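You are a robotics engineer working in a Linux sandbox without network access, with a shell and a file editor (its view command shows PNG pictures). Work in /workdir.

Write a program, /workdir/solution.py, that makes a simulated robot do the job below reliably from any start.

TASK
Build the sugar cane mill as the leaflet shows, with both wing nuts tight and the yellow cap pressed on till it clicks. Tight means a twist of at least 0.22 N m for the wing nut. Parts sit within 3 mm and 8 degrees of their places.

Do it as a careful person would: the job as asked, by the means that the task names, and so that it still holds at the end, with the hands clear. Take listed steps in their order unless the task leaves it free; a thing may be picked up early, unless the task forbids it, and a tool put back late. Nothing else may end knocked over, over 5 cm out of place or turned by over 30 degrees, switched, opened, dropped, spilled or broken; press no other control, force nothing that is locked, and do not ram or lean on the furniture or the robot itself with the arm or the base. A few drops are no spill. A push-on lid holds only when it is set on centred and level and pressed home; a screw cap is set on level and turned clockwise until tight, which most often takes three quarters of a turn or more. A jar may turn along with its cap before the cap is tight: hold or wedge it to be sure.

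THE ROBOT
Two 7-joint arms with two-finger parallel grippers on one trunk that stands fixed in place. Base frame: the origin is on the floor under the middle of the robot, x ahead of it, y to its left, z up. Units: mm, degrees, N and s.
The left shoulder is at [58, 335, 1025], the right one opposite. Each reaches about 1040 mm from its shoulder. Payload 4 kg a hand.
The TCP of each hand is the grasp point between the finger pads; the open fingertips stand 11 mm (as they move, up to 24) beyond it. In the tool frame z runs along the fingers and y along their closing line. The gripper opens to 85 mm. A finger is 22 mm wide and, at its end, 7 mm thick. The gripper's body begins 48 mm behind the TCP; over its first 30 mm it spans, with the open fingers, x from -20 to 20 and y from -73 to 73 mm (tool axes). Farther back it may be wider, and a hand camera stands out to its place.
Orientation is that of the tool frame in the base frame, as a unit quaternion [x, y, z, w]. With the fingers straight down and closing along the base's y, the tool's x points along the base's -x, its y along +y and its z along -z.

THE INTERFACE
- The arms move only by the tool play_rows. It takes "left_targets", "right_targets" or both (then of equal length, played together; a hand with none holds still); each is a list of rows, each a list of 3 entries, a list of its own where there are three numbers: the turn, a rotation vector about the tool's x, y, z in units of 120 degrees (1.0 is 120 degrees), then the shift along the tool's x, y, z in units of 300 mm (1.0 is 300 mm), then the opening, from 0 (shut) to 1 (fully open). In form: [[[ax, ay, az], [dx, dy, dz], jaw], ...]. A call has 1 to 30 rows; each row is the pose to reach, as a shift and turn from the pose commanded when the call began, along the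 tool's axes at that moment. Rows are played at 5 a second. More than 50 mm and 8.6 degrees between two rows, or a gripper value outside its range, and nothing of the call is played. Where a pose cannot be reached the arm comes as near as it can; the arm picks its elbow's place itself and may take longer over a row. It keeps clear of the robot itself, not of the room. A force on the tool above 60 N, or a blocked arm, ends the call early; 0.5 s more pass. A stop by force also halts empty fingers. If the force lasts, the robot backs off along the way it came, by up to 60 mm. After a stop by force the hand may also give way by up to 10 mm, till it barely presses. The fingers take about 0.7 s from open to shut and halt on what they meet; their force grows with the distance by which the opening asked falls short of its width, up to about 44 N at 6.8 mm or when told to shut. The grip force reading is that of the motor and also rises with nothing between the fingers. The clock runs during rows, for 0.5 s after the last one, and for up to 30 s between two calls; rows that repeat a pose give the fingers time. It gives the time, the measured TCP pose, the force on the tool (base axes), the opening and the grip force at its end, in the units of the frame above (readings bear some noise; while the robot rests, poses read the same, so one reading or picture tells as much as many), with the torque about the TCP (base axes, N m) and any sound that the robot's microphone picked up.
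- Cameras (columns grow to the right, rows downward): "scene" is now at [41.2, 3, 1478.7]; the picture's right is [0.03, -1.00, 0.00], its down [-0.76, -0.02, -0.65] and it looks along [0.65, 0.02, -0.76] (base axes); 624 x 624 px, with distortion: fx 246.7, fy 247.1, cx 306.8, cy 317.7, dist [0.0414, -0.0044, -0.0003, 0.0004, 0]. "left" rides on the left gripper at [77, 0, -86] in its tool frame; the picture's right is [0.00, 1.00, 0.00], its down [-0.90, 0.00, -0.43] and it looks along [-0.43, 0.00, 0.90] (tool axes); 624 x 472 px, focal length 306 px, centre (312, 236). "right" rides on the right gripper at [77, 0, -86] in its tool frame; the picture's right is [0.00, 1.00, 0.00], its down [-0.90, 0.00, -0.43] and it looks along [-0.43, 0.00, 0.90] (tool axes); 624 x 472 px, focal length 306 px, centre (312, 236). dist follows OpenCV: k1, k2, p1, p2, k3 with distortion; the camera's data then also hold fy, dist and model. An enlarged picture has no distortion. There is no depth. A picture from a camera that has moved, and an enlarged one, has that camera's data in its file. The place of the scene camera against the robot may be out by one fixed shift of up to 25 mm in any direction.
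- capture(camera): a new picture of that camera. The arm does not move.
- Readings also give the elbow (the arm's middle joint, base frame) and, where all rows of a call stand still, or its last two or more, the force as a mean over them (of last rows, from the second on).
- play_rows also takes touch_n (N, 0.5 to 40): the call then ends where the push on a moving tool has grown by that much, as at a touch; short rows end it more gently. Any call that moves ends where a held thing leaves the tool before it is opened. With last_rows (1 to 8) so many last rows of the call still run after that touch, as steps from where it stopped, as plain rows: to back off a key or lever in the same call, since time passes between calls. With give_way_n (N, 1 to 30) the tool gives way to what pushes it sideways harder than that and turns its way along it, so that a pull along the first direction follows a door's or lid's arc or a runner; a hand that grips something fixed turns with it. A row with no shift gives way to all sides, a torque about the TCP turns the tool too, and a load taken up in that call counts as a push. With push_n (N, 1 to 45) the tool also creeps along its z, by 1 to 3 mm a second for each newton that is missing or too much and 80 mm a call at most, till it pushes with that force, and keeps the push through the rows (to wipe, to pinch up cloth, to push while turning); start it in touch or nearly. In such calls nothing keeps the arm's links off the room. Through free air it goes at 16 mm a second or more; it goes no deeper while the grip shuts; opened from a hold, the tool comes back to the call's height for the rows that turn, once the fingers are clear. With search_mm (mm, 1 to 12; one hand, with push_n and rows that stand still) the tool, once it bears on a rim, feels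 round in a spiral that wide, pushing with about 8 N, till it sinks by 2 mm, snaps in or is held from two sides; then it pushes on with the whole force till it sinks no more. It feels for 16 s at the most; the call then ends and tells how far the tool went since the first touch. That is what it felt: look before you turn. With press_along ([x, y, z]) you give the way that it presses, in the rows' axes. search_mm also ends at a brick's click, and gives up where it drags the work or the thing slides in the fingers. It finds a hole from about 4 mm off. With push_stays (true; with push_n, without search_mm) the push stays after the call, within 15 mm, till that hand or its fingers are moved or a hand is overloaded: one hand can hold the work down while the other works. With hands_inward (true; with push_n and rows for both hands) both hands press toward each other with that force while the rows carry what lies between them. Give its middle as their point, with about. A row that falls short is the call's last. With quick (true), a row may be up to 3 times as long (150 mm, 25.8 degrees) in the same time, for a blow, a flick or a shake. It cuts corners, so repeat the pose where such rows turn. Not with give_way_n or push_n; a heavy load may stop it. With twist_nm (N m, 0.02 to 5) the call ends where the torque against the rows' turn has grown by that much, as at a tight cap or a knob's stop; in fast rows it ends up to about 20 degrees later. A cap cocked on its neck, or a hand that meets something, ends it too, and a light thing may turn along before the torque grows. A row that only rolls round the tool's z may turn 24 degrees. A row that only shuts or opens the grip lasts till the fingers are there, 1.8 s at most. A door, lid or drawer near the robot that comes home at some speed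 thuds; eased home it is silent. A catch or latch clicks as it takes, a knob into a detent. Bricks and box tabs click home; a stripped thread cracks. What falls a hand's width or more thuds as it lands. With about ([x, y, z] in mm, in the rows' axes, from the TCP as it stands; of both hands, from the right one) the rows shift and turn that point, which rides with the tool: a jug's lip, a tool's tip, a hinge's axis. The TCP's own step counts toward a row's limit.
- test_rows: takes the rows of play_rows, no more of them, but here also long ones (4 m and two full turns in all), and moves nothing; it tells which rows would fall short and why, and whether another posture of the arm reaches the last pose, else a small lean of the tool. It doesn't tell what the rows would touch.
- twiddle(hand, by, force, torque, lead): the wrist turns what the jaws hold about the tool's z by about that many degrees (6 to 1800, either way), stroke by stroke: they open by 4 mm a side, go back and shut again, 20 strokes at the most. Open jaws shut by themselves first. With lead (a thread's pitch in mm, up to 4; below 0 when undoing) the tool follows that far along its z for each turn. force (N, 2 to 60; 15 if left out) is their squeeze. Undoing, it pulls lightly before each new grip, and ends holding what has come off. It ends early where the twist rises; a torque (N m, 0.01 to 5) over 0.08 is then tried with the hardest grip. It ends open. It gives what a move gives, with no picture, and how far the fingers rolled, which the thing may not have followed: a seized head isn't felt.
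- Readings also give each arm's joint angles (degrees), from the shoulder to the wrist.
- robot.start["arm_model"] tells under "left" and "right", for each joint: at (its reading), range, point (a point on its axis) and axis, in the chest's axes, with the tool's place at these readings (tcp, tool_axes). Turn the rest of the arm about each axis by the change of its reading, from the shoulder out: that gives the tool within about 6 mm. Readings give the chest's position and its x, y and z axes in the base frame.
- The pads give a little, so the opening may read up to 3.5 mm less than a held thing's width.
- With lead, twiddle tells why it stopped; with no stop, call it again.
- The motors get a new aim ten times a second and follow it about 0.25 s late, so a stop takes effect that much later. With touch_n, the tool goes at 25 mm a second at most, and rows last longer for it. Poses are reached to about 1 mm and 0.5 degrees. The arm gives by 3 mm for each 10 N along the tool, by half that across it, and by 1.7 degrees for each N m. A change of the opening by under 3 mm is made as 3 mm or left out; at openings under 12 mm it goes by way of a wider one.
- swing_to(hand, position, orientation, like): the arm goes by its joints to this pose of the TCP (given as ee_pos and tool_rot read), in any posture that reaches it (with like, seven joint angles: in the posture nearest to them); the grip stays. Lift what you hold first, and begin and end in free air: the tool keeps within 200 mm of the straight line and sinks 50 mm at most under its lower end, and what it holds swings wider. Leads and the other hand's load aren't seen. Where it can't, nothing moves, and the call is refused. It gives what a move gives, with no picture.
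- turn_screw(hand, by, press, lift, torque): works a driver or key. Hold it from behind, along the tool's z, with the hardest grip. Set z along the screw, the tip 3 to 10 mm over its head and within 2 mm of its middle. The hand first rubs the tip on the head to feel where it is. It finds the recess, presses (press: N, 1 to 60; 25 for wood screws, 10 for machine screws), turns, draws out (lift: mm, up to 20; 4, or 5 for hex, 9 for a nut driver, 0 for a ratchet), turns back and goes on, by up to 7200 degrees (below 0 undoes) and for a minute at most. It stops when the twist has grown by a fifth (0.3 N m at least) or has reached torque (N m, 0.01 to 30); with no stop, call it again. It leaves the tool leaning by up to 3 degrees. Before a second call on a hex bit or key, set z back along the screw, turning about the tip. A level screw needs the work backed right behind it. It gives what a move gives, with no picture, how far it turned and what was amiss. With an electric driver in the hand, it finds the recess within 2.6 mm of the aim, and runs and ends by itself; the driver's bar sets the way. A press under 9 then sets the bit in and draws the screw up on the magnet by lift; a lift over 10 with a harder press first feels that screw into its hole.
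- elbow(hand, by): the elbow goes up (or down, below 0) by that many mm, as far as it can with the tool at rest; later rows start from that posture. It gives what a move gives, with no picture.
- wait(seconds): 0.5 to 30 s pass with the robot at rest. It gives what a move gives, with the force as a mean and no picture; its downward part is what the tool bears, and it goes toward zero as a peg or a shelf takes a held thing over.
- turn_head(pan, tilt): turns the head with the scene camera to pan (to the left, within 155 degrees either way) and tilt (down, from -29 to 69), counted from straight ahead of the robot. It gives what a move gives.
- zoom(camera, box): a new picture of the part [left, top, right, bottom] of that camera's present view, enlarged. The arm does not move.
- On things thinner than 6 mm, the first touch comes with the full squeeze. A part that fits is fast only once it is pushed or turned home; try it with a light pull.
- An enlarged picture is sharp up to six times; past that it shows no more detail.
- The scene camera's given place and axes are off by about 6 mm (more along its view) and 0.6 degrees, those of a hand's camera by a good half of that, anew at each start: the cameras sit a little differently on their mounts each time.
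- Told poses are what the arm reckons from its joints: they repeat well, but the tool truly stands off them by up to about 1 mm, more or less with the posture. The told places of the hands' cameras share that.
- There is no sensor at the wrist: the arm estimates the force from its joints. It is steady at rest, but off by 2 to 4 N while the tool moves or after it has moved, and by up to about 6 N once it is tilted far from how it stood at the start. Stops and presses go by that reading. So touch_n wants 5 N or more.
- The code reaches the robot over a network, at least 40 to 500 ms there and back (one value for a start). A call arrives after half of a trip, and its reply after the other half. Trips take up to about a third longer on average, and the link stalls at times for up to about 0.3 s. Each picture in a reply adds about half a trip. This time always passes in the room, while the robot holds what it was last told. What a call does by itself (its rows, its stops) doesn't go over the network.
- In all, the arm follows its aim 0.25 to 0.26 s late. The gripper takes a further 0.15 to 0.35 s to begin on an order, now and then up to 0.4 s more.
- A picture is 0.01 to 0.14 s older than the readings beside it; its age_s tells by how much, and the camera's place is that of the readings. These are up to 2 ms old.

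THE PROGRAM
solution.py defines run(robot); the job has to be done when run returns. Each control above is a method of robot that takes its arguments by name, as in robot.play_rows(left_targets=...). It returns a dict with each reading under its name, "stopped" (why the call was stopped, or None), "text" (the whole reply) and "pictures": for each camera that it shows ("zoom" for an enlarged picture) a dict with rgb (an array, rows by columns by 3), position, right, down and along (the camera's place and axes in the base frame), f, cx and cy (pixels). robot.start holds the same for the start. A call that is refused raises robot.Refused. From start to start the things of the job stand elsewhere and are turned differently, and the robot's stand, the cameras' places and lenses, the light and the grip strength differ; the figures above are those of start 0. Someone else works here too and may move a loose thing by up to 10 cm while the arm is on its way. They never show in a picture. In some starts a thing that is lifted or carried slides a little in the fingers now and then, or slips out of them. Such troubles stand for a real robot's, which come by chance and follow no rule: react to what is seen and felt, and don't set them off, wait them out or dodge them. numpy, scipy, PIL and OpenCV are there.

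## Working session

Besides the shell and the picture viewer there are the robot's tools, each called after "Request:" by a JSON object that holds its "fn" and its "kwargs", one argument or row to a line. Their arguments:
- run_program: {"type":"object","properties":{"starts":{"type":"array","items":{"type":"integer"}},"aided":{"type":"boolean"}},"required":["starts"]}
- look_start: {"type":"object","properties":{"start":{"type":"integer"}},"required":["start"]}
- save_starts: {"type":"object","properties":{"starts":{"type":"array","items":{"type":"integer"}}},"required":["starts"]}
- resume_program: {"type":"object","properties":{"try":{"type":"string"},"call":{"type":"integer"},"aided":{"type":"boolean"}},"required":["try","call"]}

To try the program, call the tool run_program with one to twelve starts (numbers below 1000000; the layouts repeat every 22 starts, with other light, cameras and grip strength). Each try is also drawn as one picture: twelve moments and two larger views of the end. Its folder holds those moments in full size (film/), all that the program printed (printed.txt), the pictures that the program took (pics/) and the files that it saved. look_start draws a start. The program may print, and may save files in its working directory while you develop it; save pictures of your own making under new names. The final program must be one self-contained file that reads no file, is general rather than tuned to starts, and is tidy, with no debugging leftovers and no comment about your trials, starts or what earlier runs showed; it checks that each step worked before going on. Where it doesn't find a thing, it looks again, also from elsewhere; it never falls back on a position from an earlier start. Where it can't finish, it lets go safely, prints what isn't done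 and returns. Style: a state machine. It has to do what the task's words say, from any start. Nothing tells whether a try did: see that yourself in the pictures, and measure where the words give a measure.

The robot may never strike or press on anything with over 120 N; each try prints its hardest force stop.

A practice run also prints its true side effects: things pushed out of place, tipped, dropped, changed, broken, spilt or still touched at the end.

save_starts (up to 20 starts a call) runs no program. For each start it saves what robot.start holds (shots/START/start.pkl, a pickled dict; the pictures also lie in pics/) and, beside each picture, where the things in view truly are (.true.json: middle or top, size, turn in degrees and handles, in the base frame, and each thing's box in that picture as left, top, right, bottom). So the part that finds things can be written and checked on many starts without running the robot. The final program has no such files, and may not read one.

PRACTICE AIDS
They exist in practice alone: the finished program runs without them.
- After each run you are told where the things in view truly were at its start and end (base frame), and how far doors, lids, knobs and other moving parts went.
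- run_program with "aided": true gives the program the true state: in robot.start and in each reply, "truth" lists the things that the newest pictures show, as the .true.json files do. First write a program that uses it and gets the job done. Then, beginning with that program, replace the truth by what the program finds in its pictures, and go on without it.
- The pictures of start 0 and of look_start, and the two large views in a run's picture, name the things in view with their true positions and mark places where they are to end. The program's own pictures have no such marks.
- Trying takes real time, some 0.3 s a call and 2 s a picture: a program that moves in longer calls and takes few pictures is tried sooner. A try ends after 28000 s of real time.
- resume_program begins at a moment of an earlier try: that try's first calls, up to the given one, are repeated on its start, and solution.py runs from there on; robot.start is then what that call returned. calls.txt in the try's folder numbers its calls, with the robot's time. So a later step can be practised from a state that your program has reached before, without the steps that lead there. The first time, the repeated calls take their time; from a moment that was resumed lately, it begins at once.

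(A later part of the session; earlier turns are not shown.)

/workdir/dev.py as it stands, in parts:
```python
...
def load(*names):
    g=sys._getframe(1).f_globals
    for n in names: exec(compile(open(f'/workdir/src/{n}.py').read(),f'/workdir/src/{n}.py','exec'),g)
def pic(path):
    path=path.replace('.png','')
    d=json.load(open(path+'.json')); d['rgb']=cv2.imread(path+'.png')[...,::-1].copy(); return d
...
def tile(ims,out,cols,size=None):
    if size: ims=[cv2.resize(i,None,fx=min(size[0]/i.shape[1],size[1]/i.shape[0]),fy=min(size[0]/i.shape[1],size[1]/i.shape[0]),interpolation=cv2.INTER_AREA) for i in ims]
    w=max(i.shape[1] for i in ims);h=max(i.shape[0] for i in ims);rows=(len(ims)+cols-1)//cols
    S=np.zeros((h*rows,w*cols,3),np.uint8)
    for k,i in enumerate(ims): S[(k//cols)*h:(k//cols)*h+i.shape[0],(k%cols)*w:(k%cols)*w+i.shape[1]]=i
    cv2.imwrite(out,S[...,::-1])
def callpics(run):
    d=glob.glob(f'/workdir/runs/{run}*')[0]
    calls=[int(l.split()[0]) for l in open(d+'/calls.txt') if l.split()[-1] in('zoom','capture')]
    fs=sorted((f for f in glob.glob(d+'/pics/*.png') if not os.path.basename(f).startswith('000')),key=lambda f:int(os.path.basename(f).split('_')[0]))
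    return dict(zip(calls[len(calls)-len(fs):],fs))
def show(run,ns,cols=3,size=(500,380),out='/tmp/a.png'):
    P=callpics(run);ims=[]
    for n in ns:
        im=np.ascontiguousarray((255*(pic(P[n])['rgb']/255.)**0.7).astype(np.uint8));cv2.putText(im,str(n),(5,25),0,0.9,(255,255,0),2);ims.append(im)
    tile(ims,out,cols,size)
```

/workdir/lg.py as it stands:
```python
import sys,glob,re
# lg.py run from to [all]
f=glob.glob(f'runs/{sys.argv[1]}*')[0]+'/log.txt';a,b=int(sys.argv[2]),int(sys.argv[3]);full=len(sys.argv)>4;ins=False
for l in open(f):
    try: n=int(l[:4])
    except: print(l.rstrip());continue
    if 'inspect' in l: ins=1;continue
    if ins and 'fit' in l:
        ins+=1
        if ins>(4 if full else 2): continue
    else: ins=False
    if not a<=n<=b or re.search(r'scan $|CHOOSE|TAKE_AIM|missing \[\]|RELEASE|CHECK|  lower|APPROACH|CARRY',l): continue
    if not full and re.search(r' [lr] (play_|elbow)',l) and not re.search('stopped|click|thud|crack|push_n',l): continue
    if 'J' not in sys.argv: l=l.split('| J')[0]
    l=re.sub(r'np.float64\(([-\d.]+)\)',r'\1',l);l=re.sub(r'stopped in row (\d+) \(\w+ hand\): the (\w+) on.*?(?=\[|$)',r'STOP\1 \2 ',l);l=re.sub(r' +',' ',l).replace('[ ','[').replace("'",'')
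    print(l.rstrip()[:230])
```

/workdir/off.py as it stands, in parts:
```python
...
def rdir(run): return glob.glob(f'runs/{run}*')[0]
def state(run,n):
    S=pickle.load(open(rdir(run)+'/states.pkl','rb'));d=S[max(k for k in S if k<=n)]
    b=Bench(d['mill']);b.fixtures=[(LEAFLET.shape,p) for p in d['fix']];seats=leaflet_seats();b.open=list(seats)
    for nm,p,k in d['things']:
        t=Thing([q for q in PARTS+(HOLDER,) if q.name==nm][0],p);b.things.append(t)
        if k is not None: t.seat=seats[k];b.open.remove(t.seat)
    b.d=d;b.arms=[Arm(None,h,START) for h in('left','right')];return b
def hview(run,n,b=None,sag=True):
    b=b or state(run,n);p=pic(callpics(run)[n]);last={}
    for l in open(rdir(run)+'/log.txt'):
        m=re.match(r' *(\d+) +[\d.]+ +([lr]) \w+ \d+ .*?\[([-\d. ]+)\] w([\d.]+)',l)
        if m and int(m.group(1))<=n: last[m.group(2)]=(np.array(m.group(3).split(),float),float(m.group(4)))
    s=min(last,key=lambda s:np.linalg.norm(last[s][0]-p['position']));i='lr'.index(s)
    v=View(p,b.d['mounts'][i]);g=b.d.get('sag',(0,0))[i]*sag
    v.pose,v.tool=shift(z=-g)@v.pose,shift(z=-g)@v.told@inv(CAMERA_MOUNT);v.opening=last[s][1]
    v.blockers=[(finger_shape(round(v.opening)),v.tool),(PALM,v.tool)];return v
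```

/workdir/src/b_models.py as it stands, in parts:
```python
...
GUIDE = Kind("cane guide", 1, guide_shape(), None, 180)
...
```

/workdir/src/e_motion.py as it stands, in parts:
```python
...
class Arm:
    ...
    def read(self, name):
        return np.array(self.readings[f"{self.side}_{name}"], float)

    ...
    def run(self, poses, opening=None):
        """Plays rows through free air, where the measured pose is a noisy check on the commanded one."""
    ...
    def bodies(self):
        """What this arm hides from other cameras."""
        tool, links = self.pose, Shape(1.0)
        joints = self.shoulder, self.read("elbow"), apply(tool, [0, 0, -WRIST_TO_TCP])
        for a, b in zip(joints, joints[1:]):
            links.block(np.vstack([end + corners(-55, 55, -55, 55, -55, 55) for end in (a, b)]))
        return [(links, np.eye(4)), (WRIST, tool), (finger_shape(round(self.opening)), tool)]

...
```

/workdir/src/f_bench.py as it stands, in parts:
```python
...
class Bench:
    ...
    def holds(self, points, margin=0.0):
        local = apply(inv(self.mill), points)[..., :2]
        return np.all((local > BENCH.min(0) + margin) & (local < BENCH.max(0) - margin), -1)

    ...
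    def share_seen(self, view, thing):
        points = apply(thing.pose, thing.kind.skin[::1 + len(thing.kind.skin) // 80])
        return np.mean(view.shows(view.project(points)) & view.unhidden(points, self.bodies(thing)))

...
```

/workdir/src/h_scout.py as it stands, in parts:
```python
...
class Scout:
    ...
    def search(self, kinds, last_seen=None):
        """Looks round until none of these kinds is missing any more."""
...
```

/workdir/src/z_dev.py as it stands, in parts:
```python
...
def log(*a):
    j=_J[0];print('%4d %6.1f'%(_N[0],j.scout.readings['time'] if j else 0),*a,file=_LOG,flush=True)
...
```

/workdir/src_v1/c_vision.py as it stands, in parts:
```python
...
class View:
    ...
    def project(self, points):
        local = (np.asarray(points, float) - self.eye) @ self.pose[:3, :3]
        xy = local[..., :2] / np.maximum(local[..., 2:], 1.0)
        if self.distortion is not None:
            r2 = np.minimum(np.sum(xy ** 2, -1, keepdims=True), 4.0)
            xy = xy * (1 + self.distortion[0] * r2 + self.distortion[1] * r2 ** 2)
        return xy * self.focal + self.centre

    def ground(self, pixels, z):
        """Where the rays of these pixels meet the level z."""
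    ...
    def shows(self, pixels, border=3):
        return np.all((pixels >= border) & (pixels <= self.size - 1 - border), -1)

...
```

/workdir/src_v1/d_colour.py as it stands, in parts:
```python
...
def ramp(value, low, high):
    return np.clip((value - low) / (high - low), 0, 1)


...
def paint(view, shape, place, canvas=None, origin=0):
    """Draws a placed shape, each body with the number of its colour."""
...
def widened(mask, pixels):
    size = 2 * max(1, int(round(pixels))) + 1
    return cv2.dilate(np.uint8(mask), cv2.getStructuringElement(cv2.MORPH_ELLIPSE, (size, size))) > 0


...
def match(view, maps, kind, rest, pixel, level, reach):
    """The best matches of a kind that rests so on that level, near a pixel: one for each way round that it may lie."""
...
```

```bash
cd /workdir && python lg.py 022_start6 20 45 all | cut -c1-200; python lg.py 022_start11 25 62 all | cut -c1-200
```

```text
 20 46.1 deck 761.8 [-1.7, 0.0]
 20 46.1 missing [bush, long roller, short roller, cane guide, wing nut, holder] cpu18.0
 20 46.1 plan bush [558.9 -210. 731.3] lean0 right w 30 tilt 0 roll 0 open 46 cost0.5 seat [0. 0. -10.] cpu1.4
 21 77.5 l play_ 1 [586.5 -175.7 987.2] w85.3 F [0.7 0.3 -0.2] Tz0.03
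 22 84.2 l play_ 29 [339.2 618.3 1003.3] w85.3 F [1.1 -1.2 0. ] Tz-0.03
 23 85.2 r play_ 1 [348.6 -606.5 1004.8] w85.3 F [-2.2 1.2 0.3] Tz0.11
 24 90.2 r play_ 21 [558.8 -209.7 812. ] w70.0 F [-2.8 1.9 0.3] Tz0.10
 25 90.2 fit bush 0.84 336 [-0. 0. 0. -0. 0. -0.]
 25 90.2 fit bush 0.84 338 [-0.7 -0. 0. -0. 0. -0. ]
 25 90.2 fit wing nut 0.42 551 [-0.7 -1.4 -0. -0. -0. -0.8]
 25 90.2 plan bush [559. -209.6 731.3] lean0 right w 30 tilt 0 roll 0 open 46 cost-2.0 seat [0. 0. -10.] cpu1.4
 25 90.2 GRASP bush
 26 97.1 r play_ 1 [558.9 -209.7 812.4] w46.1 F [-2.7 1.9 0.4] Tz0.10
 27 100.3 r play_ 12 {touch_n: 8.0} [558.4 -208.9 757.1] w46.1 F [-3. 0.6 -0.6] Tz0.12
 28 101.9 r play_ 1 [558.8 -209.1 757.5] w30.0 F [-2.2 -1.1 -0.8] Tz0.15
 29 101.9 fit bush 0.93 190 [-1.4 -0.6 0. -0. 0. 0.2]
 30 103.7 r play_ 1 [552.8 -209.2 758.6] w30.0 F [-1.1 1. -1.6] Tz-0.07
 31 106.8 r play_ 11 [601.7 -296.8 827. ] w30.0 F [-2.8 0.4 0.9] Tz0.18
 32 106.8 fit bush 0.83 486 [0. 0. 0.2 0. 0. 0.2]
 33 106.8 fit site 0.85 677 [0.3 0.2 -0. -0. 0. 0. ]
 33 106.8 INSERT bush
 34 110.7 r play_ 6 [637.1 -260.8 816.8] w0.0 F [-4.2 -0.2 -0.1] Tz0.19 stopped in row 6 (right hand): the held thing left the tool
 34 110.7 setback stopped in row 6 (right hand): the held thing left the tool; the commanded pose is now the measured one
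 34 110.7 LOSE
 35 112.2 r play_ 1 [637.1 -260.7 817. ] w40.0 F [-4. -0.2 -0.3] Tz0.20
 36 113.9 r play_ 4 [637. -260.4 866.7] w40.0 F [-1.5 0.8 -0.7] Tz-0.11
 37 116.1 r play_ 7 [577.7 -260.8 923.1] w85.3 F [-2.7 0.6 -0.1] Tz-0.09
 38 116.1 missing [bush] cpu2.5
 39 120.1 r play_ 1 [577.9 -260.8 923. ] w85.3 F [-2.5 0.6 -0.3] Tz-0.09
 40 122.5 r play_ 8 [632.1 -261.1 1028.9] w85.3 F [-2.5 1.4 -3.9] Tz-0.03
 41 122.5 missing [bush] cpu4.0
 42 127.9 r play_ 1 [632.1 -261.1 1028.8] w85.3 F [-2.5 1.2 -4.1] Tz-0.03
 43 132.1 r play_ 17 [348.3 -606.2 1005.6] w85.3 F [-1.7 0.6 0.1] Tz0.00
 45 132.1 missing [bush] cpu2.7
 45 132.1 missing [bush] cpu2.9
 25 80.3 l play_ 15 [665.4 318.9 1027.7] w85.2 F [-0.7 -0.4 1.5] Tz-0.07
 26 80.3 plan bush [575.8 445.4 732.3] lean0 left w 30 tilt 0 roll 0 open 46 cost0.0 seat [0. 54. -10.] cpu1.5
 27 85.9 l play_ 1 [665.4 319.1 1027.5] w85.2 F [-0.9 -0.3 1.6] Tz-0.07
 28 88.8 l play_ 12 [575.7 445.8 811. ] w70.5 F [1.2 -0.1 3.3] Tz0.16
 29 88.8 fit bush 0.82 489 [-0. -0. -0. -0. -0. 0.]
 29 88.8 fit bush 0.82 489 [0. -0. -0. -0. -0. 0.1]
 29 88.8 fit bush 0.58 569 [-0.8 0.3 0. 0. 0. -0. ]
 29 88.8 plan bush [575.7 445.7 732.3] lean0 left w 30 tilt 0 roll 0 open 46 cost-2.0 seat [0. 54. -10.] cpu1.3
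 29 88.8 GRASP bush
 30 94.1 l play_ 1 [575.8 445.6 811.3] w46.5 F [1.1 -0.1 3.4] Tz0.17
 31 97.1 l play_ 12 {touch_n: 8.0} [575.5 446.4 755.1] w46.5 F [1. -1.4 1.1] Tz0.08
 32 98.5 l play_ 1 [575.7 446.2 756. ] w30.0 F [0.3 -1.5 1.1] Tz0.09
 33 98.5 fit bush 0.94 485 [0.9 -0.4 0. -0. 0. -0.1]
 34 104.1 l play_ 22 [592.3 -7.9 830.6] w30.0 F [3.8 0.7 0.3] Tz0.19
 35 104.1 fit bush 0.95 485 [0. 0. -0. -0. 0. -0.1]
 36 104.1 fit site 0.74 676 [0.1 -0. -0. 0. -0. 0. ]
 36 104.1 INSERT bush
 37 107.0 l play_ 6 [642.2 -7. 860.5] w30.0 F [1.2 -1. 1.7] Tz0.23
 38 108.6 l play_ 5 [642.2 -7.5 802.9] w30.0 F [2.5 0.8 1.2] Tz0.18
 39 108.6 fit bush 0.95 484 [-0. 0. 0. -0. 0. -0.1]
 40 109.9 l play_ 1 [642.2 -7.6 800.1] w30.0 F [2.1 1.2 2.4] Tz0.26
 41 111.8 l play_ 5 {touch_n: 9.0} [641.8 -7.4 788.5] w30.0 F [0.5 0.7 2. ] Tz0.20 stopped in row 5 (left hand): TOUCH
 41 111.8 -> 2.5
 42 112.6 l play_ 1 [641.8 -7.4 788.5] w30.0 F [-1.7 2.2 7.7] Tz0.20
 43 118.6 l play_ 28 {touch_n: 40.0} [643.4 -8.3 783.6] w30.0 F [0.6 -0.2 4.3] Tz0.27 stopped in row 27 (left hand): TOUCH
 44 119.8 l play_ 1 [642. -6.9 782.7] w40.0 F [-0.3 0.8 2.4] Tz0.21
 45 121.5 l play_ 5 [641.3 -7.6 838.1] w40.0 F [-0.1 -0.3 1.6] Tz0.13
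 46 121.5 fit bush 0.91 488 [0.5 0.1 0. 0. 0. -0.4]
 46 121.5 fit bush 0.97 488 [0.6 -0. 0.7 0.2 0.3 0. ]
 46 121.5 plan bush [630.9 -281.1 732.3] lean0 right w 30 tilt 0 roll 0 open 46 cost0.5 seat [0. 0. -10.] cpu0.6
 47 124.5 l play_ 4 [641.5 -8. 883.6] w40.0 F [1.3 -0.1 0.9] Tz0.30
 48 129.9 l play_ 24 [344.2 612.6 1003.3] w40.0 F [0.8 -1.4 1.2] Tz0.18
 49 130.7 r play_ 1 [421.5 -498.3 1004.2] w85.2 F [0. -0.7 -0.5] Tz0.24
 50 134.1 r play_ 14 [631.5 -281.3 812.3] w70.5 F [-0.4 1.3 -0.3] Tz0.06
 51 134.1 fit bush 0.83 489 [0. 0. -0. 0. -0. 0.1]
 51 134.1 fit bush 0.83 489 [-0.6 -0.3 -0. 0. -0. 0.1]
 51 134.1 fit bush 0.52 566 [0.3 -0.5 0. -0. -0. -0.1]
 51 134.1 plan bush [630.8 -280.8 732.3] lean0 right w 30 tilt 0 roll 0 open 46 cost-2.0 seat [0. 0. -10.] cpu0.6
 51 134.1 GRASP bush
 52 139.7 r play_ 1 [631.2 -281.4 812.5] w46.5 F [-0.3 1.3 -0.3] Tz0.07
 53 142.5 r play_ 11 {touch_n: 8.0} [630.2 -281. 757.3] w46.5 F [1.2 0.3 -0.1] Tz0.04
 54 144.2 r play_ 1 [630.3 -280.4 757.6] w30.0 F [1. 0.7 0.4] Tz-0.04
 55 144.2 fit bush 0.66 479 [-1. -0.5 0. -0. -0. -0.5]
 55 144.2 fit bush 0.96 486 [0.2 -0.5 -2. -0. 0.1 0.1]
 56 148.2 r play_ 15 [611.8 -119.5 877.3] w0.0 F [-1.7 0.8 -1.8] Tz0.01 stopped in row 13 (right hand): the held thing left the tool thud
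 56 148.2 setback stopped in row 13 (right hand): the held thing left the tool; the commanded pose is now the measured one
 56 148.2 LOSE
 57 149.6 r play_ 1 [611.7 -119.6 877. ] w40.0 F [-1.7 0.9 -1.8] Tz0.03
 58 150.6 r play_ 2 [611.8 -119.7 895.5] w40.0 F [-1. 0.2 0.1] Tz-0.02
 59 153.1 r play_ 10 [552.9 -119.1 924.3] w85.2 F [0.8 0.7 -1.4] Tz-0.13
 60 153.1 missing [bush] cpu1.4
 61 155.4 r play_ 1 [552.7 -119.2 924.1] w85.2 F [0.8 0.8 -1.4] Tz-0.14
 62 157.6 r play_ 8 [606.7 -119.3 1029.1] w85.2 F [0. -0.1 0.4] Tz0.15
```

```bash
cd /workdir && python - <<'E'
from dev import *
import re
ims=[]
for run,n0 in(('022_start6',34),('022_start11',56),('022_start14',52),('022_start3',108)):
    P=callpics(run);ns=[n for n in P if n>n0][:2]
    for n in ns:
        im=np.ascontiguousarray((255*(pic(P[n])['rgb']/255.)**0.7).astype(np.uint8));cv2.putText(im,run[4:]+' '+str(n),(5,25),0,0.9,(255,255,0),2);ims.append(im)
tile(ims,'/tmp/a.png',4,(480,364))
E
```

```text
(no output)
```

View /tmp/a.png

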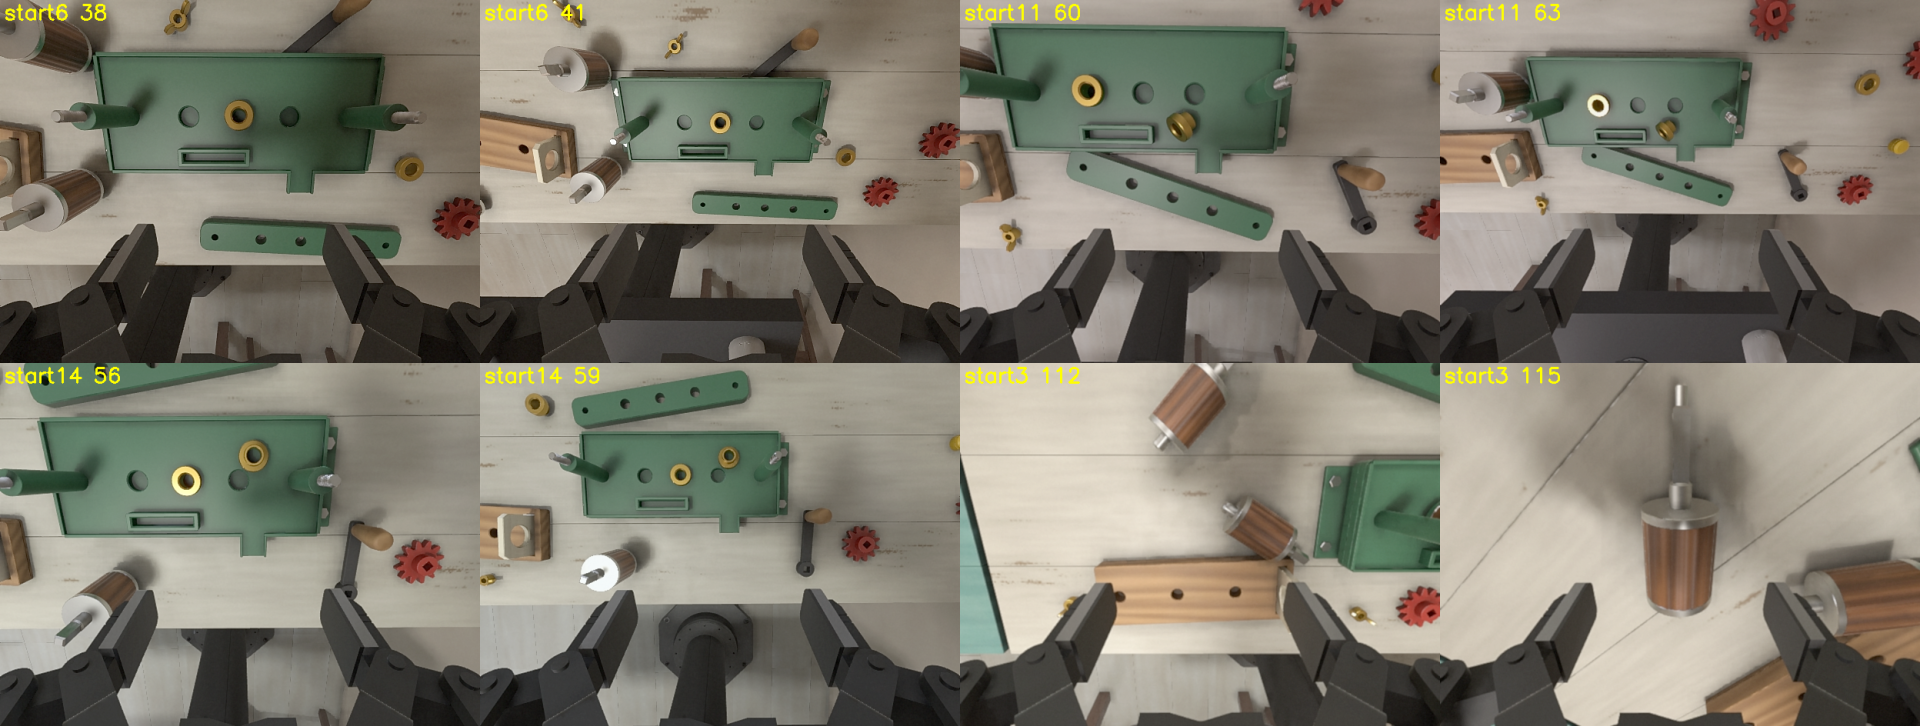

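```bash
cd /workdir && cat > sl.py <<'E'
import glob,re,sys
import numpy as np
for d in sorted(glob.glob('runs/0*')):
    if d[5:8]<sys.argv[1]: continue
    try: L=open(d+'/log.txt').read().splitlines()
    except: continue
    n=0;st='';out=[];t0=0
    for i,l in enumerate(L):
        m=re.match(r' *(\d+) +([\d.]+) ([A-Z_]+)(.*)',l)
        if m:
            st=m.group(3)
            if st=='GRASP': n+=1;name=m.group(4).strip();t0=None
            continue
        if st=='GRASP' and 'fit' in l: t0=float(l.split()[1])
        if 'setback' in l and 'left the tool' in l: out.append(f'#{n} {name} OUT {st} {float(l.split()[1])-(t0 or 0):.0f}s')
        if st in('CARRY','INSERT','SET_DOWN') and re.search(r'fit (?!site)',l) and not(i+1<len(L) and re.search(r'fit (?!site)',L[i+1])):
            v=np.array(re.findall(r'\[([-\d. ]+)\]',l)[0].split(),float)
            if v[2]<-1.6: out.append(f'#{n} {name} {v[2]:.1f}')
    print(d[5:],n,'|',', '.join(out))
E
python sl.py 015; python lg.py 022_start2 95 135 | cut -c1-190 | head -50
```

```text
015_start3 1 | 
016_start3 0 | 
017_start3 15 | #9 cap -4.8, #14 cap -5.3, #15 cap -4.4
019_start3 0 | 
020_start0 21 | #4 short roller -1.9
020_start1 8 | #7 cane guide -2.7
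020_start2 5 | #5 short roller -1.7
020_start4 17 | #17 cap -2.9
020_start5 2 | 
020_start7 27 | #13 cane guide -1.8, #24 crank OUT CARRY 1344s
020_start8 14 | #6 long roller -2.5, #11 long roller -1.9, #14 long roller -1.7
020_start9 8 | #5 long roller -2.0, #6 long roller -2.6, #7 short roller -2.1, #8 cane guide -2.0
021_start2 5 | 
021_start8 16 | #8 top beam -2.2
022_start10 17 | 
022_start11 2 | #2 bush OUT CARRY 4s
022_start14 2 | #2 bush OUT INSERT 13s
022_start16 15 | 
022_start2 4 | 
022_start3 7 | #5 long roller OUT CARRY 3s
022_start5 17 | #3 bush -2.6, #10 wing nut -2.8
022_start6 1 | #1 bush OUT INSERT 9s
 97 278.8 fit long roller 0.73 323 [-0.6 0.6 -0. 2.7 0.8 -0.1]
 97 278.8 SET_DOWN
 99 285.6 fit long roller 0.66 327 [0. -0. -0.1 0.8 -0. -0. ]
 99 285.6 fit long roller 0.68 327 [0.3 -0. -0.3 0.5 -0.4 -0.1]
 99 285.6 fit long roller 0.74 336 [0.3 -0.1 -0.4 24.1 -0.5 0. ]
 102 292.8 l play_ 8 {touch_n: 7.0} [720.4 409.5 755. ] w49.2 F [0.6 0.9 -2.1] Tz-0.02 stopped in row 7 (left hand): TOUCH
 102 292.8 -> 0.06
 104 296.7 plan long roller [719.6 389.1 745.6] lean90 left w 50 tilt 45 roll 0 open 61 cost8.8 seat [0. 0. -6.6] cpu0.1
 108 308.4 missing [long roller] cpu2.3
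 111 318.8 plan long roller [718. 388.5 745.6] lean90 left w 50 tilt 45 roll 0 open 61 cost8.8 seat [0. 0. -6.6] cpu2.5
 114 329.3 missing [long roller] cpu2.4
 117 340.1 missing [long roller] cpu2.4
 120 347.6 plan long roller [718.1 387.9 745.6] lean90 left w 50 tilt 45 roll 0 open 66 cost7.4 seat [0. 0. -6.6] cpu6.0
 123 360.4 missing [long roller] cpu2.2
 126 371.1 missing [long roller] cpu2.4
 129 378.5 plan long roller [717.5 387.9 745.6] lean90 left w 50 tilt 45 roll 0 open 61 cost8.8 seat [0. 0. -6.6] cpu6.1
 132 391.2 missing [long roller] cpu2.5
 135 401.9 missing [long roller] cpu2.2
```

```bash
cd /workdir && python lg.py 022_start3 78 175 | cut -c1-170 | grep -v "fit site\|->" | head -60; python -c "
from dev import *
show('022_start2',[96,99,108,111],4,(480,364))"
```

```text
 79 185.1 l play_ 28 {touch_n: 40.0} [638.2 41.2 786.1] w30.0 F [-2.3 1.5 4.3] Tz0.11 stopped in row 21 (left hand): TOUCH
 82 187.8 fit bush 0.93 485 [0.1 -0.3 -0. 0. -0. 0.3]
 82 187.8 fit bush 0.94 486 [0. -0.4 -0.3 -0.2 -0.1 0. ]
 82 187.8 plan short roller [689.1 355.8 782.7] lean0 left w 14 tilt 0 roll 0 open 30 cost0.0 seat [0. 54. -6.6] cpu1.1
 85 194.9 fit short roller 0.76 644 [0. 0. -0. -0. -0. -0.1]
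 85 194.9 plan short roller [689.5 357.1 782.7] lean0 left w 14 tilt 0 roll 0 open 30 cost-2.0 seat [0. 54. -6.6] cpu0.9
 85 194.9 GRASP short roller
 89 204.8 fit short roller 0.77 525 [-0.4 0. 0. -0.3 0.2 2. ]
 91 210.0 fit short roller 0.78 526 [-0. 0. 0.1 0. 0. 0.3]
 92 210.0 INSERT short roller
 95 213.7 fit short roller 0.75 526 [0. -0. -0. 0. 0. -0.1]
 100 220.0 fit short roller 0.70 645 [-0.3 -0.4 -0. -0. 0. 0.5]
 100 220.0 fit short roller 0.74 643 [-0.2 -0.7 -1.5 -0.2 -0.3 0.6]
 100 220.0 plan long roller [659.6 449.3 796.8] lean0 left w 14 tilt 10 roll 0 open 30 cost0.2 seat [0. 0. -6.6] cpu0.5
 103 226.3 fit long roller 0.78 773 [0. 0. -0. -0. -0. -0.]
 103 226.3 plan long roller [658.7 450.4 796.8] lean0 left w 14 tilt 10 roll 0 open 30 cost-1.8 seat [0. 0. -6.6] cpu0.5
 103 226.3 GRASP long roller
 107 234.7 fit long roller 0.73 659 [-0.9 0.6 0. -0.5 0.2 -0.2]
 108 237.9 l play_ 24 [682.9 306.8 960.9] w0.0 F [0.1 -1.1 0.9] Tz0.43 stopped in row 10 (left hand): the held thing left the tool
 108 237.9 setback stopped in row 10 (left hand): the held thing left the tool; the commanded pose is now the measured one
 108 237.9 LOSE
 112 241.6 plan long roller [771.4 300.4 745.6] lean90 left w 50 tilt 90 roll 0 open 66 cost12.2 STOP [-102.9 420.9 -33.6] cpu7.5
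 115 252.9 fit long roller 0.67 653 [0. 0. -0. -0. -0. -0.]
 115 252.9 plan long roller [769.8 300.3 745.6] lean90 left w 50 tilt 90 roll 0 open 66 cost10.1 STOP [-102.9 420.9 -33.6] cpu3.0
 115 252.9 GRASP long roller
 119 265.1 fit long roller 0.76 577 [-0.7 -0.3 0. -2.2 0.8 0.2]
 123 281.1 fit long roller 0.72 646 [0. 0.1 -0.5 -0.1 -0.4 1.9]
 124 281.1 INSERT long roller
 127 283.8 fit long roller 0.72 649 [0. 0.1 0.5 0.1 0.8 0.2]
 132 290.6 fit long roller 0.56 643 [-2.5 0.9 -0. 0. 0. 0.6]
 132 290.6 fit long roller 0.72 691 [-1.1 0.8 -1.8 0.2 -0.2 -1.6]
 132 290.6 plan long roller [536.6 409.6 801.3] lean0 left w 14 tilt 10 roll 0 open 30 cost0.2 seat [0. 0. -6.6] cpu0.4
 136 305.2 fit long roller 0.75 700 [0. 0. 0. -0. -0. 0.]
 136 305.2 plan short roller [620.3 227.2 745.6] lean90 left w 50 tilt -135 roll 0 open 58 cost10.9 STOP [80. 362. -15.1] cpu3.2
 139 317.2 fit short roller 0.73 333 [-0. -0. -0. -0. 0. -0.]
 139 317.2 plan long roller [537. 409.6 801.3] lean0 left w 14 tilt 10 roll 0 open 30 cost0.2 seat [0. 0. -6.6] cpu0.4
 142 327.1 fit long roller 0.77 695 [0. -0. -0. -0. 0. 0.]
 142 327.1 plan short roller [620.4 227.2 745.6] lean90 left w 50 tilt -135 roll 0 open 58 cost11.0 STOP [80. 362. -15.1] cpu3.2
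 145 339.1 fit short roller 0.73 336 [-0. 0. -0. -0. 0. -0.]
 145 339.1 plan long roller [537.3 409.5 801.3] lean0 left w 14 tilt 10 roll 0 open 30 cost0.2 seat [0. 0. -6.6] cpu0.4
 148 348.9 fit long roller 0.74 695 [-0. 0. 0. -0. -0. -0.]
 148 348.9 plan long roller [537.2 409.4 801.3] lean0 left w 14 tilt 10 roll 0 open 30 cost-1.8 seat [0. 0. -6.6] cpu0.4
 148 348.9 GRASP long roller
 152 357.5 fit long roller 0.67 575 [0.3 -0.4 0. -0. 1. 2.9]
 152 357.5 fit long roller 0.74 596 [-0.2 -0.4 1.4 -0. 0.2 0.7]
 152 357.5 fit long roller 0.74 596 [-0.2 -0.4 1.4 -0. 0.2 0.7]
 154 364.6 fit long roller 0.68 604 [-0. 0.1 0.5 -0.1 -0.6 -1.5]
 155 364.6 INSERT long roller
 158 369.4 fit long roller 0.67 605 [-0. -0. 0. 0. 0. -0.4]
 163 375.8 fit long roller 0.70 706 [-0.5 0.6 -0. -0. 0. -0.9]
 163 375.8 fit long roller 0.79 708 [0. 0.2 -1.4 -0.2 -0.5 -1.3]
 163 375.8 setback no short roller was found where a hand can take it
 166 380.6 setback no short roller was found where a hand can take it
 169 385.7 plan short roller [620.1 227.2 745.6] lean90 left w 50 tilt -135 roll 0 open 58 cost10.9 STOP [40. 362. -15.1] cpu6.5
 172 397.2 fit short roller 0.73 335 [0. -0. -0. -0. 0. 0.]
 172 397.2 setback no short roller was found where a hand can take it
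 172 397.2 FINISHTraceback (most recent call last):
  File "<string>", line 3, in <module>
    show('022_start2',[96,99,108,111],4,(480,364))
    ~~~~^^^^^^^^^^^^^^^^^^^^^^^^^^^^^^^^^^^^^^^^^^
  File "/workdir/dev.py", line 36, in show
    im=np.ascontiguousarray((255*(pic(P[n])['rgb']/255.)**0.7).astype(np.uint8));cv2.putText(im,str(n),(5,25),0,0.9,(255,255,0),2);ims.append(im)
                                      ~^^^
KeyError: 96
```

View /tmp/a.png

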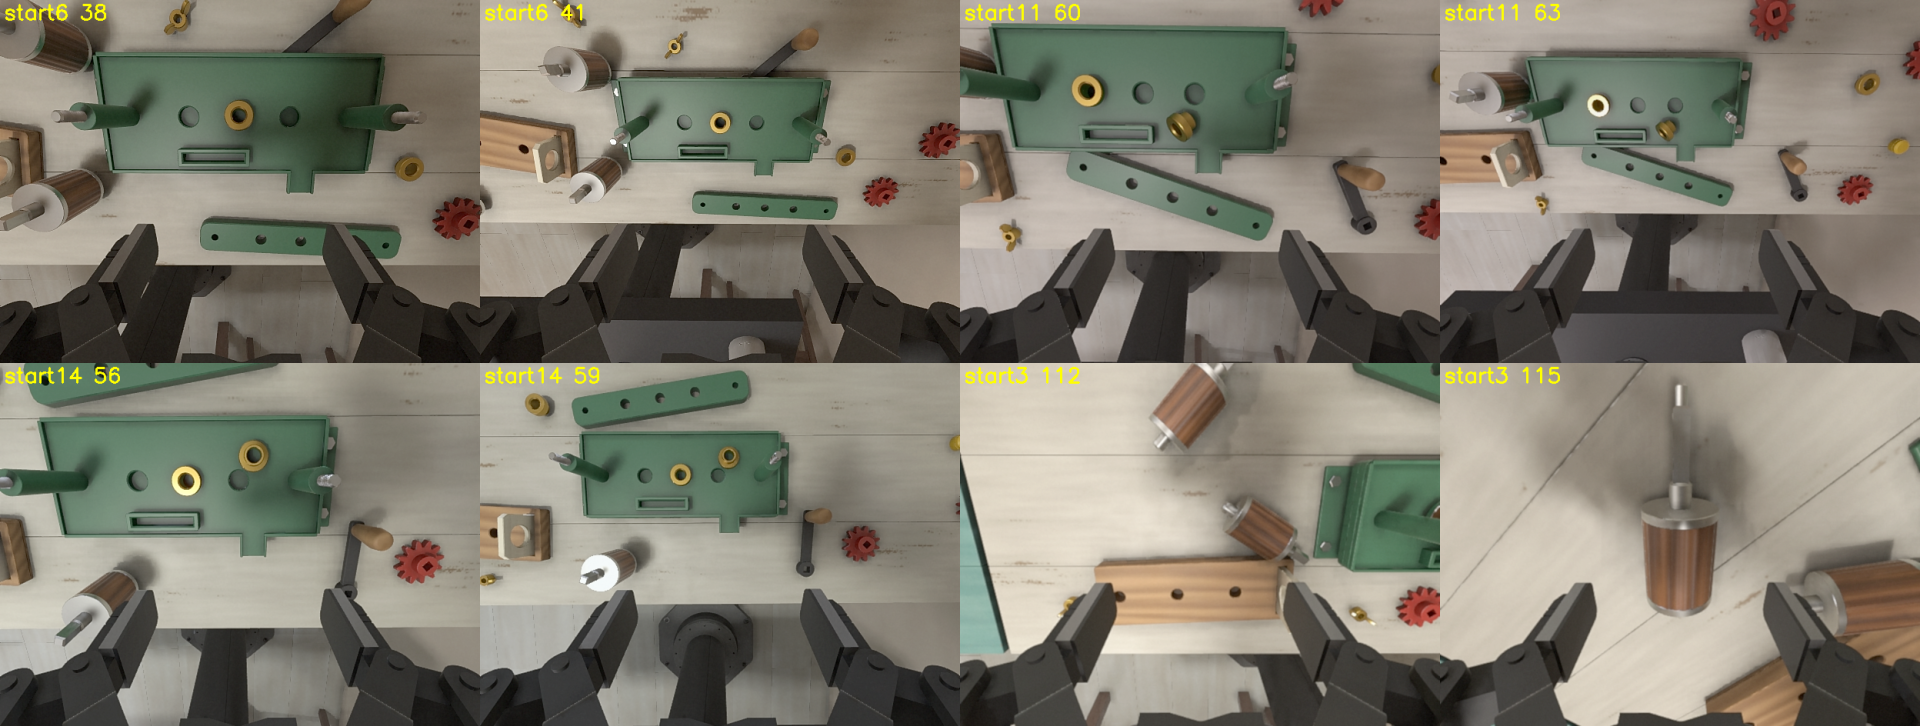

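```bash
cd /workdir && python lg.py 022_start2 84 112 all | cut -c1-170 | head -40; python -c "
from dev import *
show('022_start2',[97,99,108,111],4,(480,364))"
```

```text
 84 240.1 l play_ 10 [641.2 93.3 807.1] w16.0 F [0.4 1.5 0.7] Tz-0.05
 85 242.3 l play_ 6 {touch_n: 8.0} [641.8 92.7 796.4] w15.6 F [1.2 1.3 1.2] Tz0.03 stopped in row 6 (left hand): TOUCH
 86 243.6 l play_ 1 [641.9 92.5 796.3] w16.0 F [-0.3 1.8 5.9] Tz0.04
 87 249.8 l play_ 28 {touch_n: 40.0} [641.6 92.6 793.1] w12.0 F [-1.9 2. 2.4] Tz-0.01 stopped in row 25 (left hand): TOUCH
 88 251.3 l play_ 2 [641. 92.9 807.5] w16.0 F [1.4 0.2 -2.2] Tz-0.07
 89 253.2 l play_ 4 [641.4 93.1 851.5] w50.0 F [-0.4 2. -1.9] Tz-0.11
 90 253.2 fit bush 0.87 488 [0.5 -0.4 -0. 0. -0. 0.6]
 90 253.2 fit bush 0.94 488 [0.1 -0.6 -1. 0.1 0.1 0. ]
 90 253.2 plan long roller [461.7 438. 745.6] lean90 left w 50 tilt -90 roll 0 open 66 cost2.6 STOP [80. 426.1 -15.1] cpu3.5
 91 260.3 l play_ 4 [641.2 93.5 892.6] w50.0 F [0.6 1.6 -1.3] Tz-0.06
 92 264.5 l play_ 16 [481.6 437.4 809.5] w85.1 F [1.1 1.2 -0.8] Tz-0.02
 93 264.5 fit long roller 0.61 478 [-0. -0. -0. -0. 0. 0.]
 93 264.5 fit short roller 0.62 407 [-0.4 0.1 -0. 0. -0. 0.6]
 93 264.5 fit long roller 0.61 478 [-1.3 -1.1 -0. -0. 0. 2. ]
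 93 264.5 plan long roller [462.5 438.7 745.6] lean90 left w 50 tilt -90 roll 0 open 66 cost0.6 STOP [80. 426.1 -15.1] cpu3.3
 93 264.5 GRASP long roller
 94 273.1 l play_ 1 [482.5 438.6 809.5] w65.9 F [-0.5 1.2 -0.7] Tz-0.05
 95 276.4 l play_ 11 {touch_n: 8.0} [483.3 438.8 754.1] w65.9 F [0.1 -0.2 -0.1] Tz0.01
 96 278.8 l play_ 1 [483.2 438. 754.9] w49.2 F [0.1 0.2 -1.1] Tz-0.09
 97 278.8 fit long roller 0.73 323 [-0.6 0.6 -0. 2.7 0.8 -0.1]
 97 278.8 SET_DOWN
 98 285.6 l play_ 23 [719.7 409.2 770.1] w49.2 F [-0.2 2.1 -5.2] Tz-0.03
 99 285.6 fit long roller 0.66 327 [0. -0. -0.1 0.8 -0. -0. ]
 99 285.6 fit long roller 0.68 327 [0.3 -0. -0.3 0.5 -0.4 -0.1]
 99 285.6 fit long roller 0.74 336 [0.3 -0.1 -0.4 24.1 -0.5 0. ]
 100 288.9 l play_ 1 [720.9 409.2 775.1] w49.2 F [-0.3 0.3 -4.6] Tz-0.05
 101 290.2 l play_ 1 [720.5 409.2 774.2] w49.2 F [-1.2 0.5 -4.2] Tz-0.07
 102 292.8 l play_ 8 {touch_n: 7.0} [720.4 409.5 755. ] w49.2 F [0.6 0.9 -2.1] Tz-0.02 stopped in row 7 (left hand): TOUCH
 102 292.8 -> 0.06
 103 294.6 l play_ 1 [719.7 409.5 755.5] w60.8 F [0.4 1.5 -1.4] Tz0.03
 104 296.7 l play_ 5 [719.7 409.2 810.4] w60.8 F [-0.8 1.6 -1.7] Tz-0.07
 104 296.7 plan long roller [719.6 389.1 745.6] lean90 left w 50 tilt 45 roll 0 open 61 cost8.8 seat [0. 0. -6.6] cpu0.1
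 105 299.0 l play_ 5 [719.1 409.9 874. ] w60.8 F [-0.1 0.1 -1.5] Tz-0.09
 106 306.1 l play_ 30 [718.4 403.8 874. ] w85.1 F [0.6 1.7 -2. ] Tz0.08
 107 308.4 l play_ 6 [718.9 403.7 806.5] w85.1 F [-0.4 -0.4 -1.6] Tz0.01
 108 308.4 missing [long roller] cpu2.3
 109 313.8 l play_ 6 [718.9 403.4 910.7] w85.1 F [0.9 0.5 -2.3] Tz0.29
 110 318.8 l play_ 20 [660.6 389. 921.8] w85.1 F [1.2 2.2 -1.2] Tz-0.23
 111 318.8 plan long roller [718. 388.5 745.6] lean90 left w 50 tilt 45 roll 0 open 61 cost8.8 seat [0. 0. -6.6] cpu2.5
 112 323.2 l play_ 1 [660.6 389. 921.9] w85.1 F [1.1 2.1 -1.1] Tz-0.23
```

View /tmp/a.png

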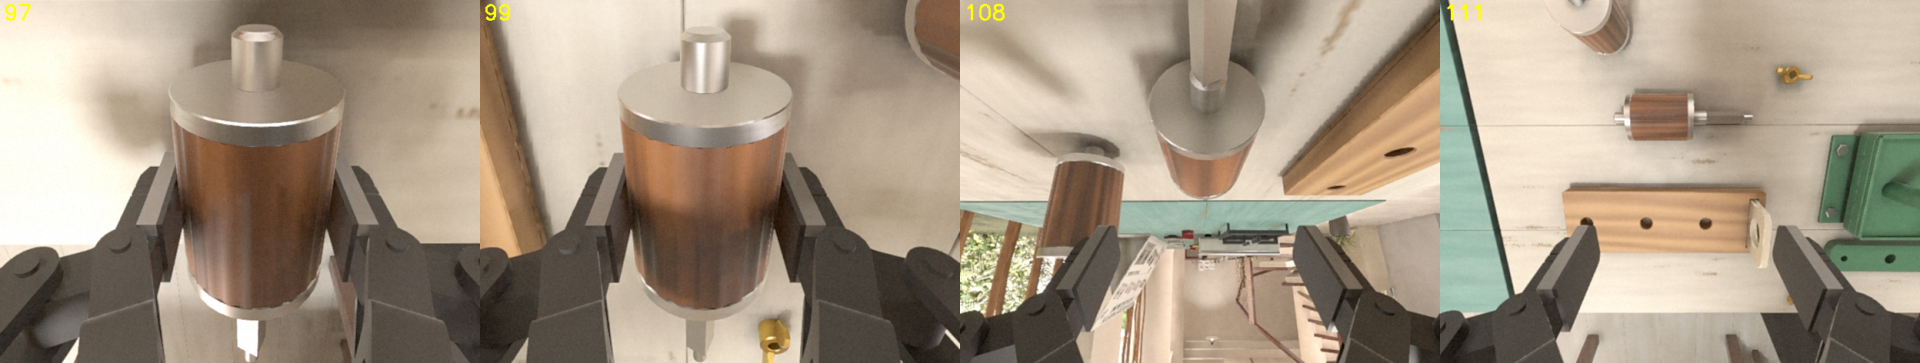

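```bash
cd /workdir && cat > g1.py <<'E'
from off import *
ims=[]
for run in ['022_start10','022_start5','022_start16','021_start8','020_start0','020_start4','020_start7','020_start1','020_start9','022_start11','022_start14','022_start6']:
    P=callpics(run);best=None
    S=pickle.load(open(rdir(run)+'/states.pkl','rb'))
    for n in [k for k in P if min(S)-6<k<220]:
        p=json.load(open(P[n].replace('.png','.json')))
        if p['f']>320 or p.get('dist') is not None or p['position'][2]>1400: continue
        b=state(run,max(n,min(S)));g=[t for t in b.things if t.kind is GUIDE and not t.seat]
        if not g: continue
        v=hview(run,n,b);sh=b.share_seen(v,g[0]);m=paint(v,*g[0].body)>0
        if sh>0.35 and v.shows(v.project(g[0].middle),40) and (best is None or m.sum()>best[0]): best=m.sum(),n,v,b,g[0],m
    if not best: continue
    _,n,v,b,g,m=best
    cov=np.zeros(v.size[::-1],np.uint8)
    for s,p in b.bodies()+v.blockers: paint(v,s,p,cov)
    tab=b.holds(v.ground(v.pixels,b.level))&~widened(cov,4)
    L=np.log(cv2.GaussianBlur(v.rgb.astype(np.float32),(0,0),1.5)+6);r,gg,bl=np.moveaxis(L-np.median(L[tab],0),-1,0);w,y=r-gg,gg-bl
    mi=cv2.erode(np.uint8(m),np.ones((5,5)))>0
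    f=y-1.5*w
    print(run,n,'guide w',np.percentile(w[mi],[25,50,75]).round(2),'y',np.percentile(y[mi],[25,50,75]).round(2),'f',np.percentile(f[mi],[25,50,75]).round(2),'table f',np.percentile(f[tab],[50,90,98]).round(3))
    c=ramp(f,0.02,0.07)*ramp(w,-0.09,-0.05)*ramp(-y,-0.3,-0.22)*ramp(y,0.01,0.04)
    ims+=[v.rgb,np.uint8(255*np.dstack([c,c,c]))]
tile(ims[:24],'/tmp/a.png',6,(312,236))
E
python g1.py
```

```text
022_start10 215 guide w [0.04 0.05 0.08] y [0.07 0.13 0.15] f [-0.    0.03  0.05] table f [-0.01  0.    0.01]
022_start5 186 guide w [0.01 0.04 0.07] y [0.03 0.05 0.09] f [-0.03 -0.01  0.01] table f [0.   0.02 0.02]
022_start16 146 guide w [0.03 0.07 0.08] y [0.07 0.1  0.12] f [-0.02  0.    0.02] table f [0.   0.01 0.02]
021_start8 148 guide w [0.02 0.03 0.05] y [0.06 0.07 0.09] f [0.01 0.02 0.03] table f [-0.    0.01  0.03]
020_start0 110 guide w [0.07 0.08 0.18] y [0.14 0.16 0.21] f [-0.06  0.03  0.04] table f [-0.    0.01  0.02]
020_start4 136 guide w [0.03 0.06 0.08] y [0.08 0.1  0.12] f [-0.    0.01  0.03] table f [-0.    0.01  0.02]
020_start7 15 guide w [0.02 0.04 0.12] y [0.1  0.15 0.17] f [-0.02  0.04  0.08] table f [-0.01  0.01  0.01]
020_start1 85 guide w [0.01 0.02 0.04] y [0.02 0.03 0.05] f [-0.03 -0.02  0.01] table f [0.01 0.02 0.03]
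020_start9 189 guide w [0.03 0.05 0.06] y [0.07 0.1  0.13] f [0.01 0.02 0.04] table f [-0.    0.01  0.02]
022_start11 118 guide w [0.03 0.04 0.15] y [0.1  0.1  0.15] f [-0.06  0.02  0.05] table f [-0.01  0.    0.01]
022_start14 118 guide w [0.03 0.05 0.19] y [0.06 0.07 0.17] f [-0.1  -0.01  0.01] table f [-0.01  0.    0.01]
022_start6 176 guide w [0.08 0.1  0.19] y [0.13 0.15 0.19] f [-0.07 -0.    0.01] table f [-0.02 -0.    0.01]
```

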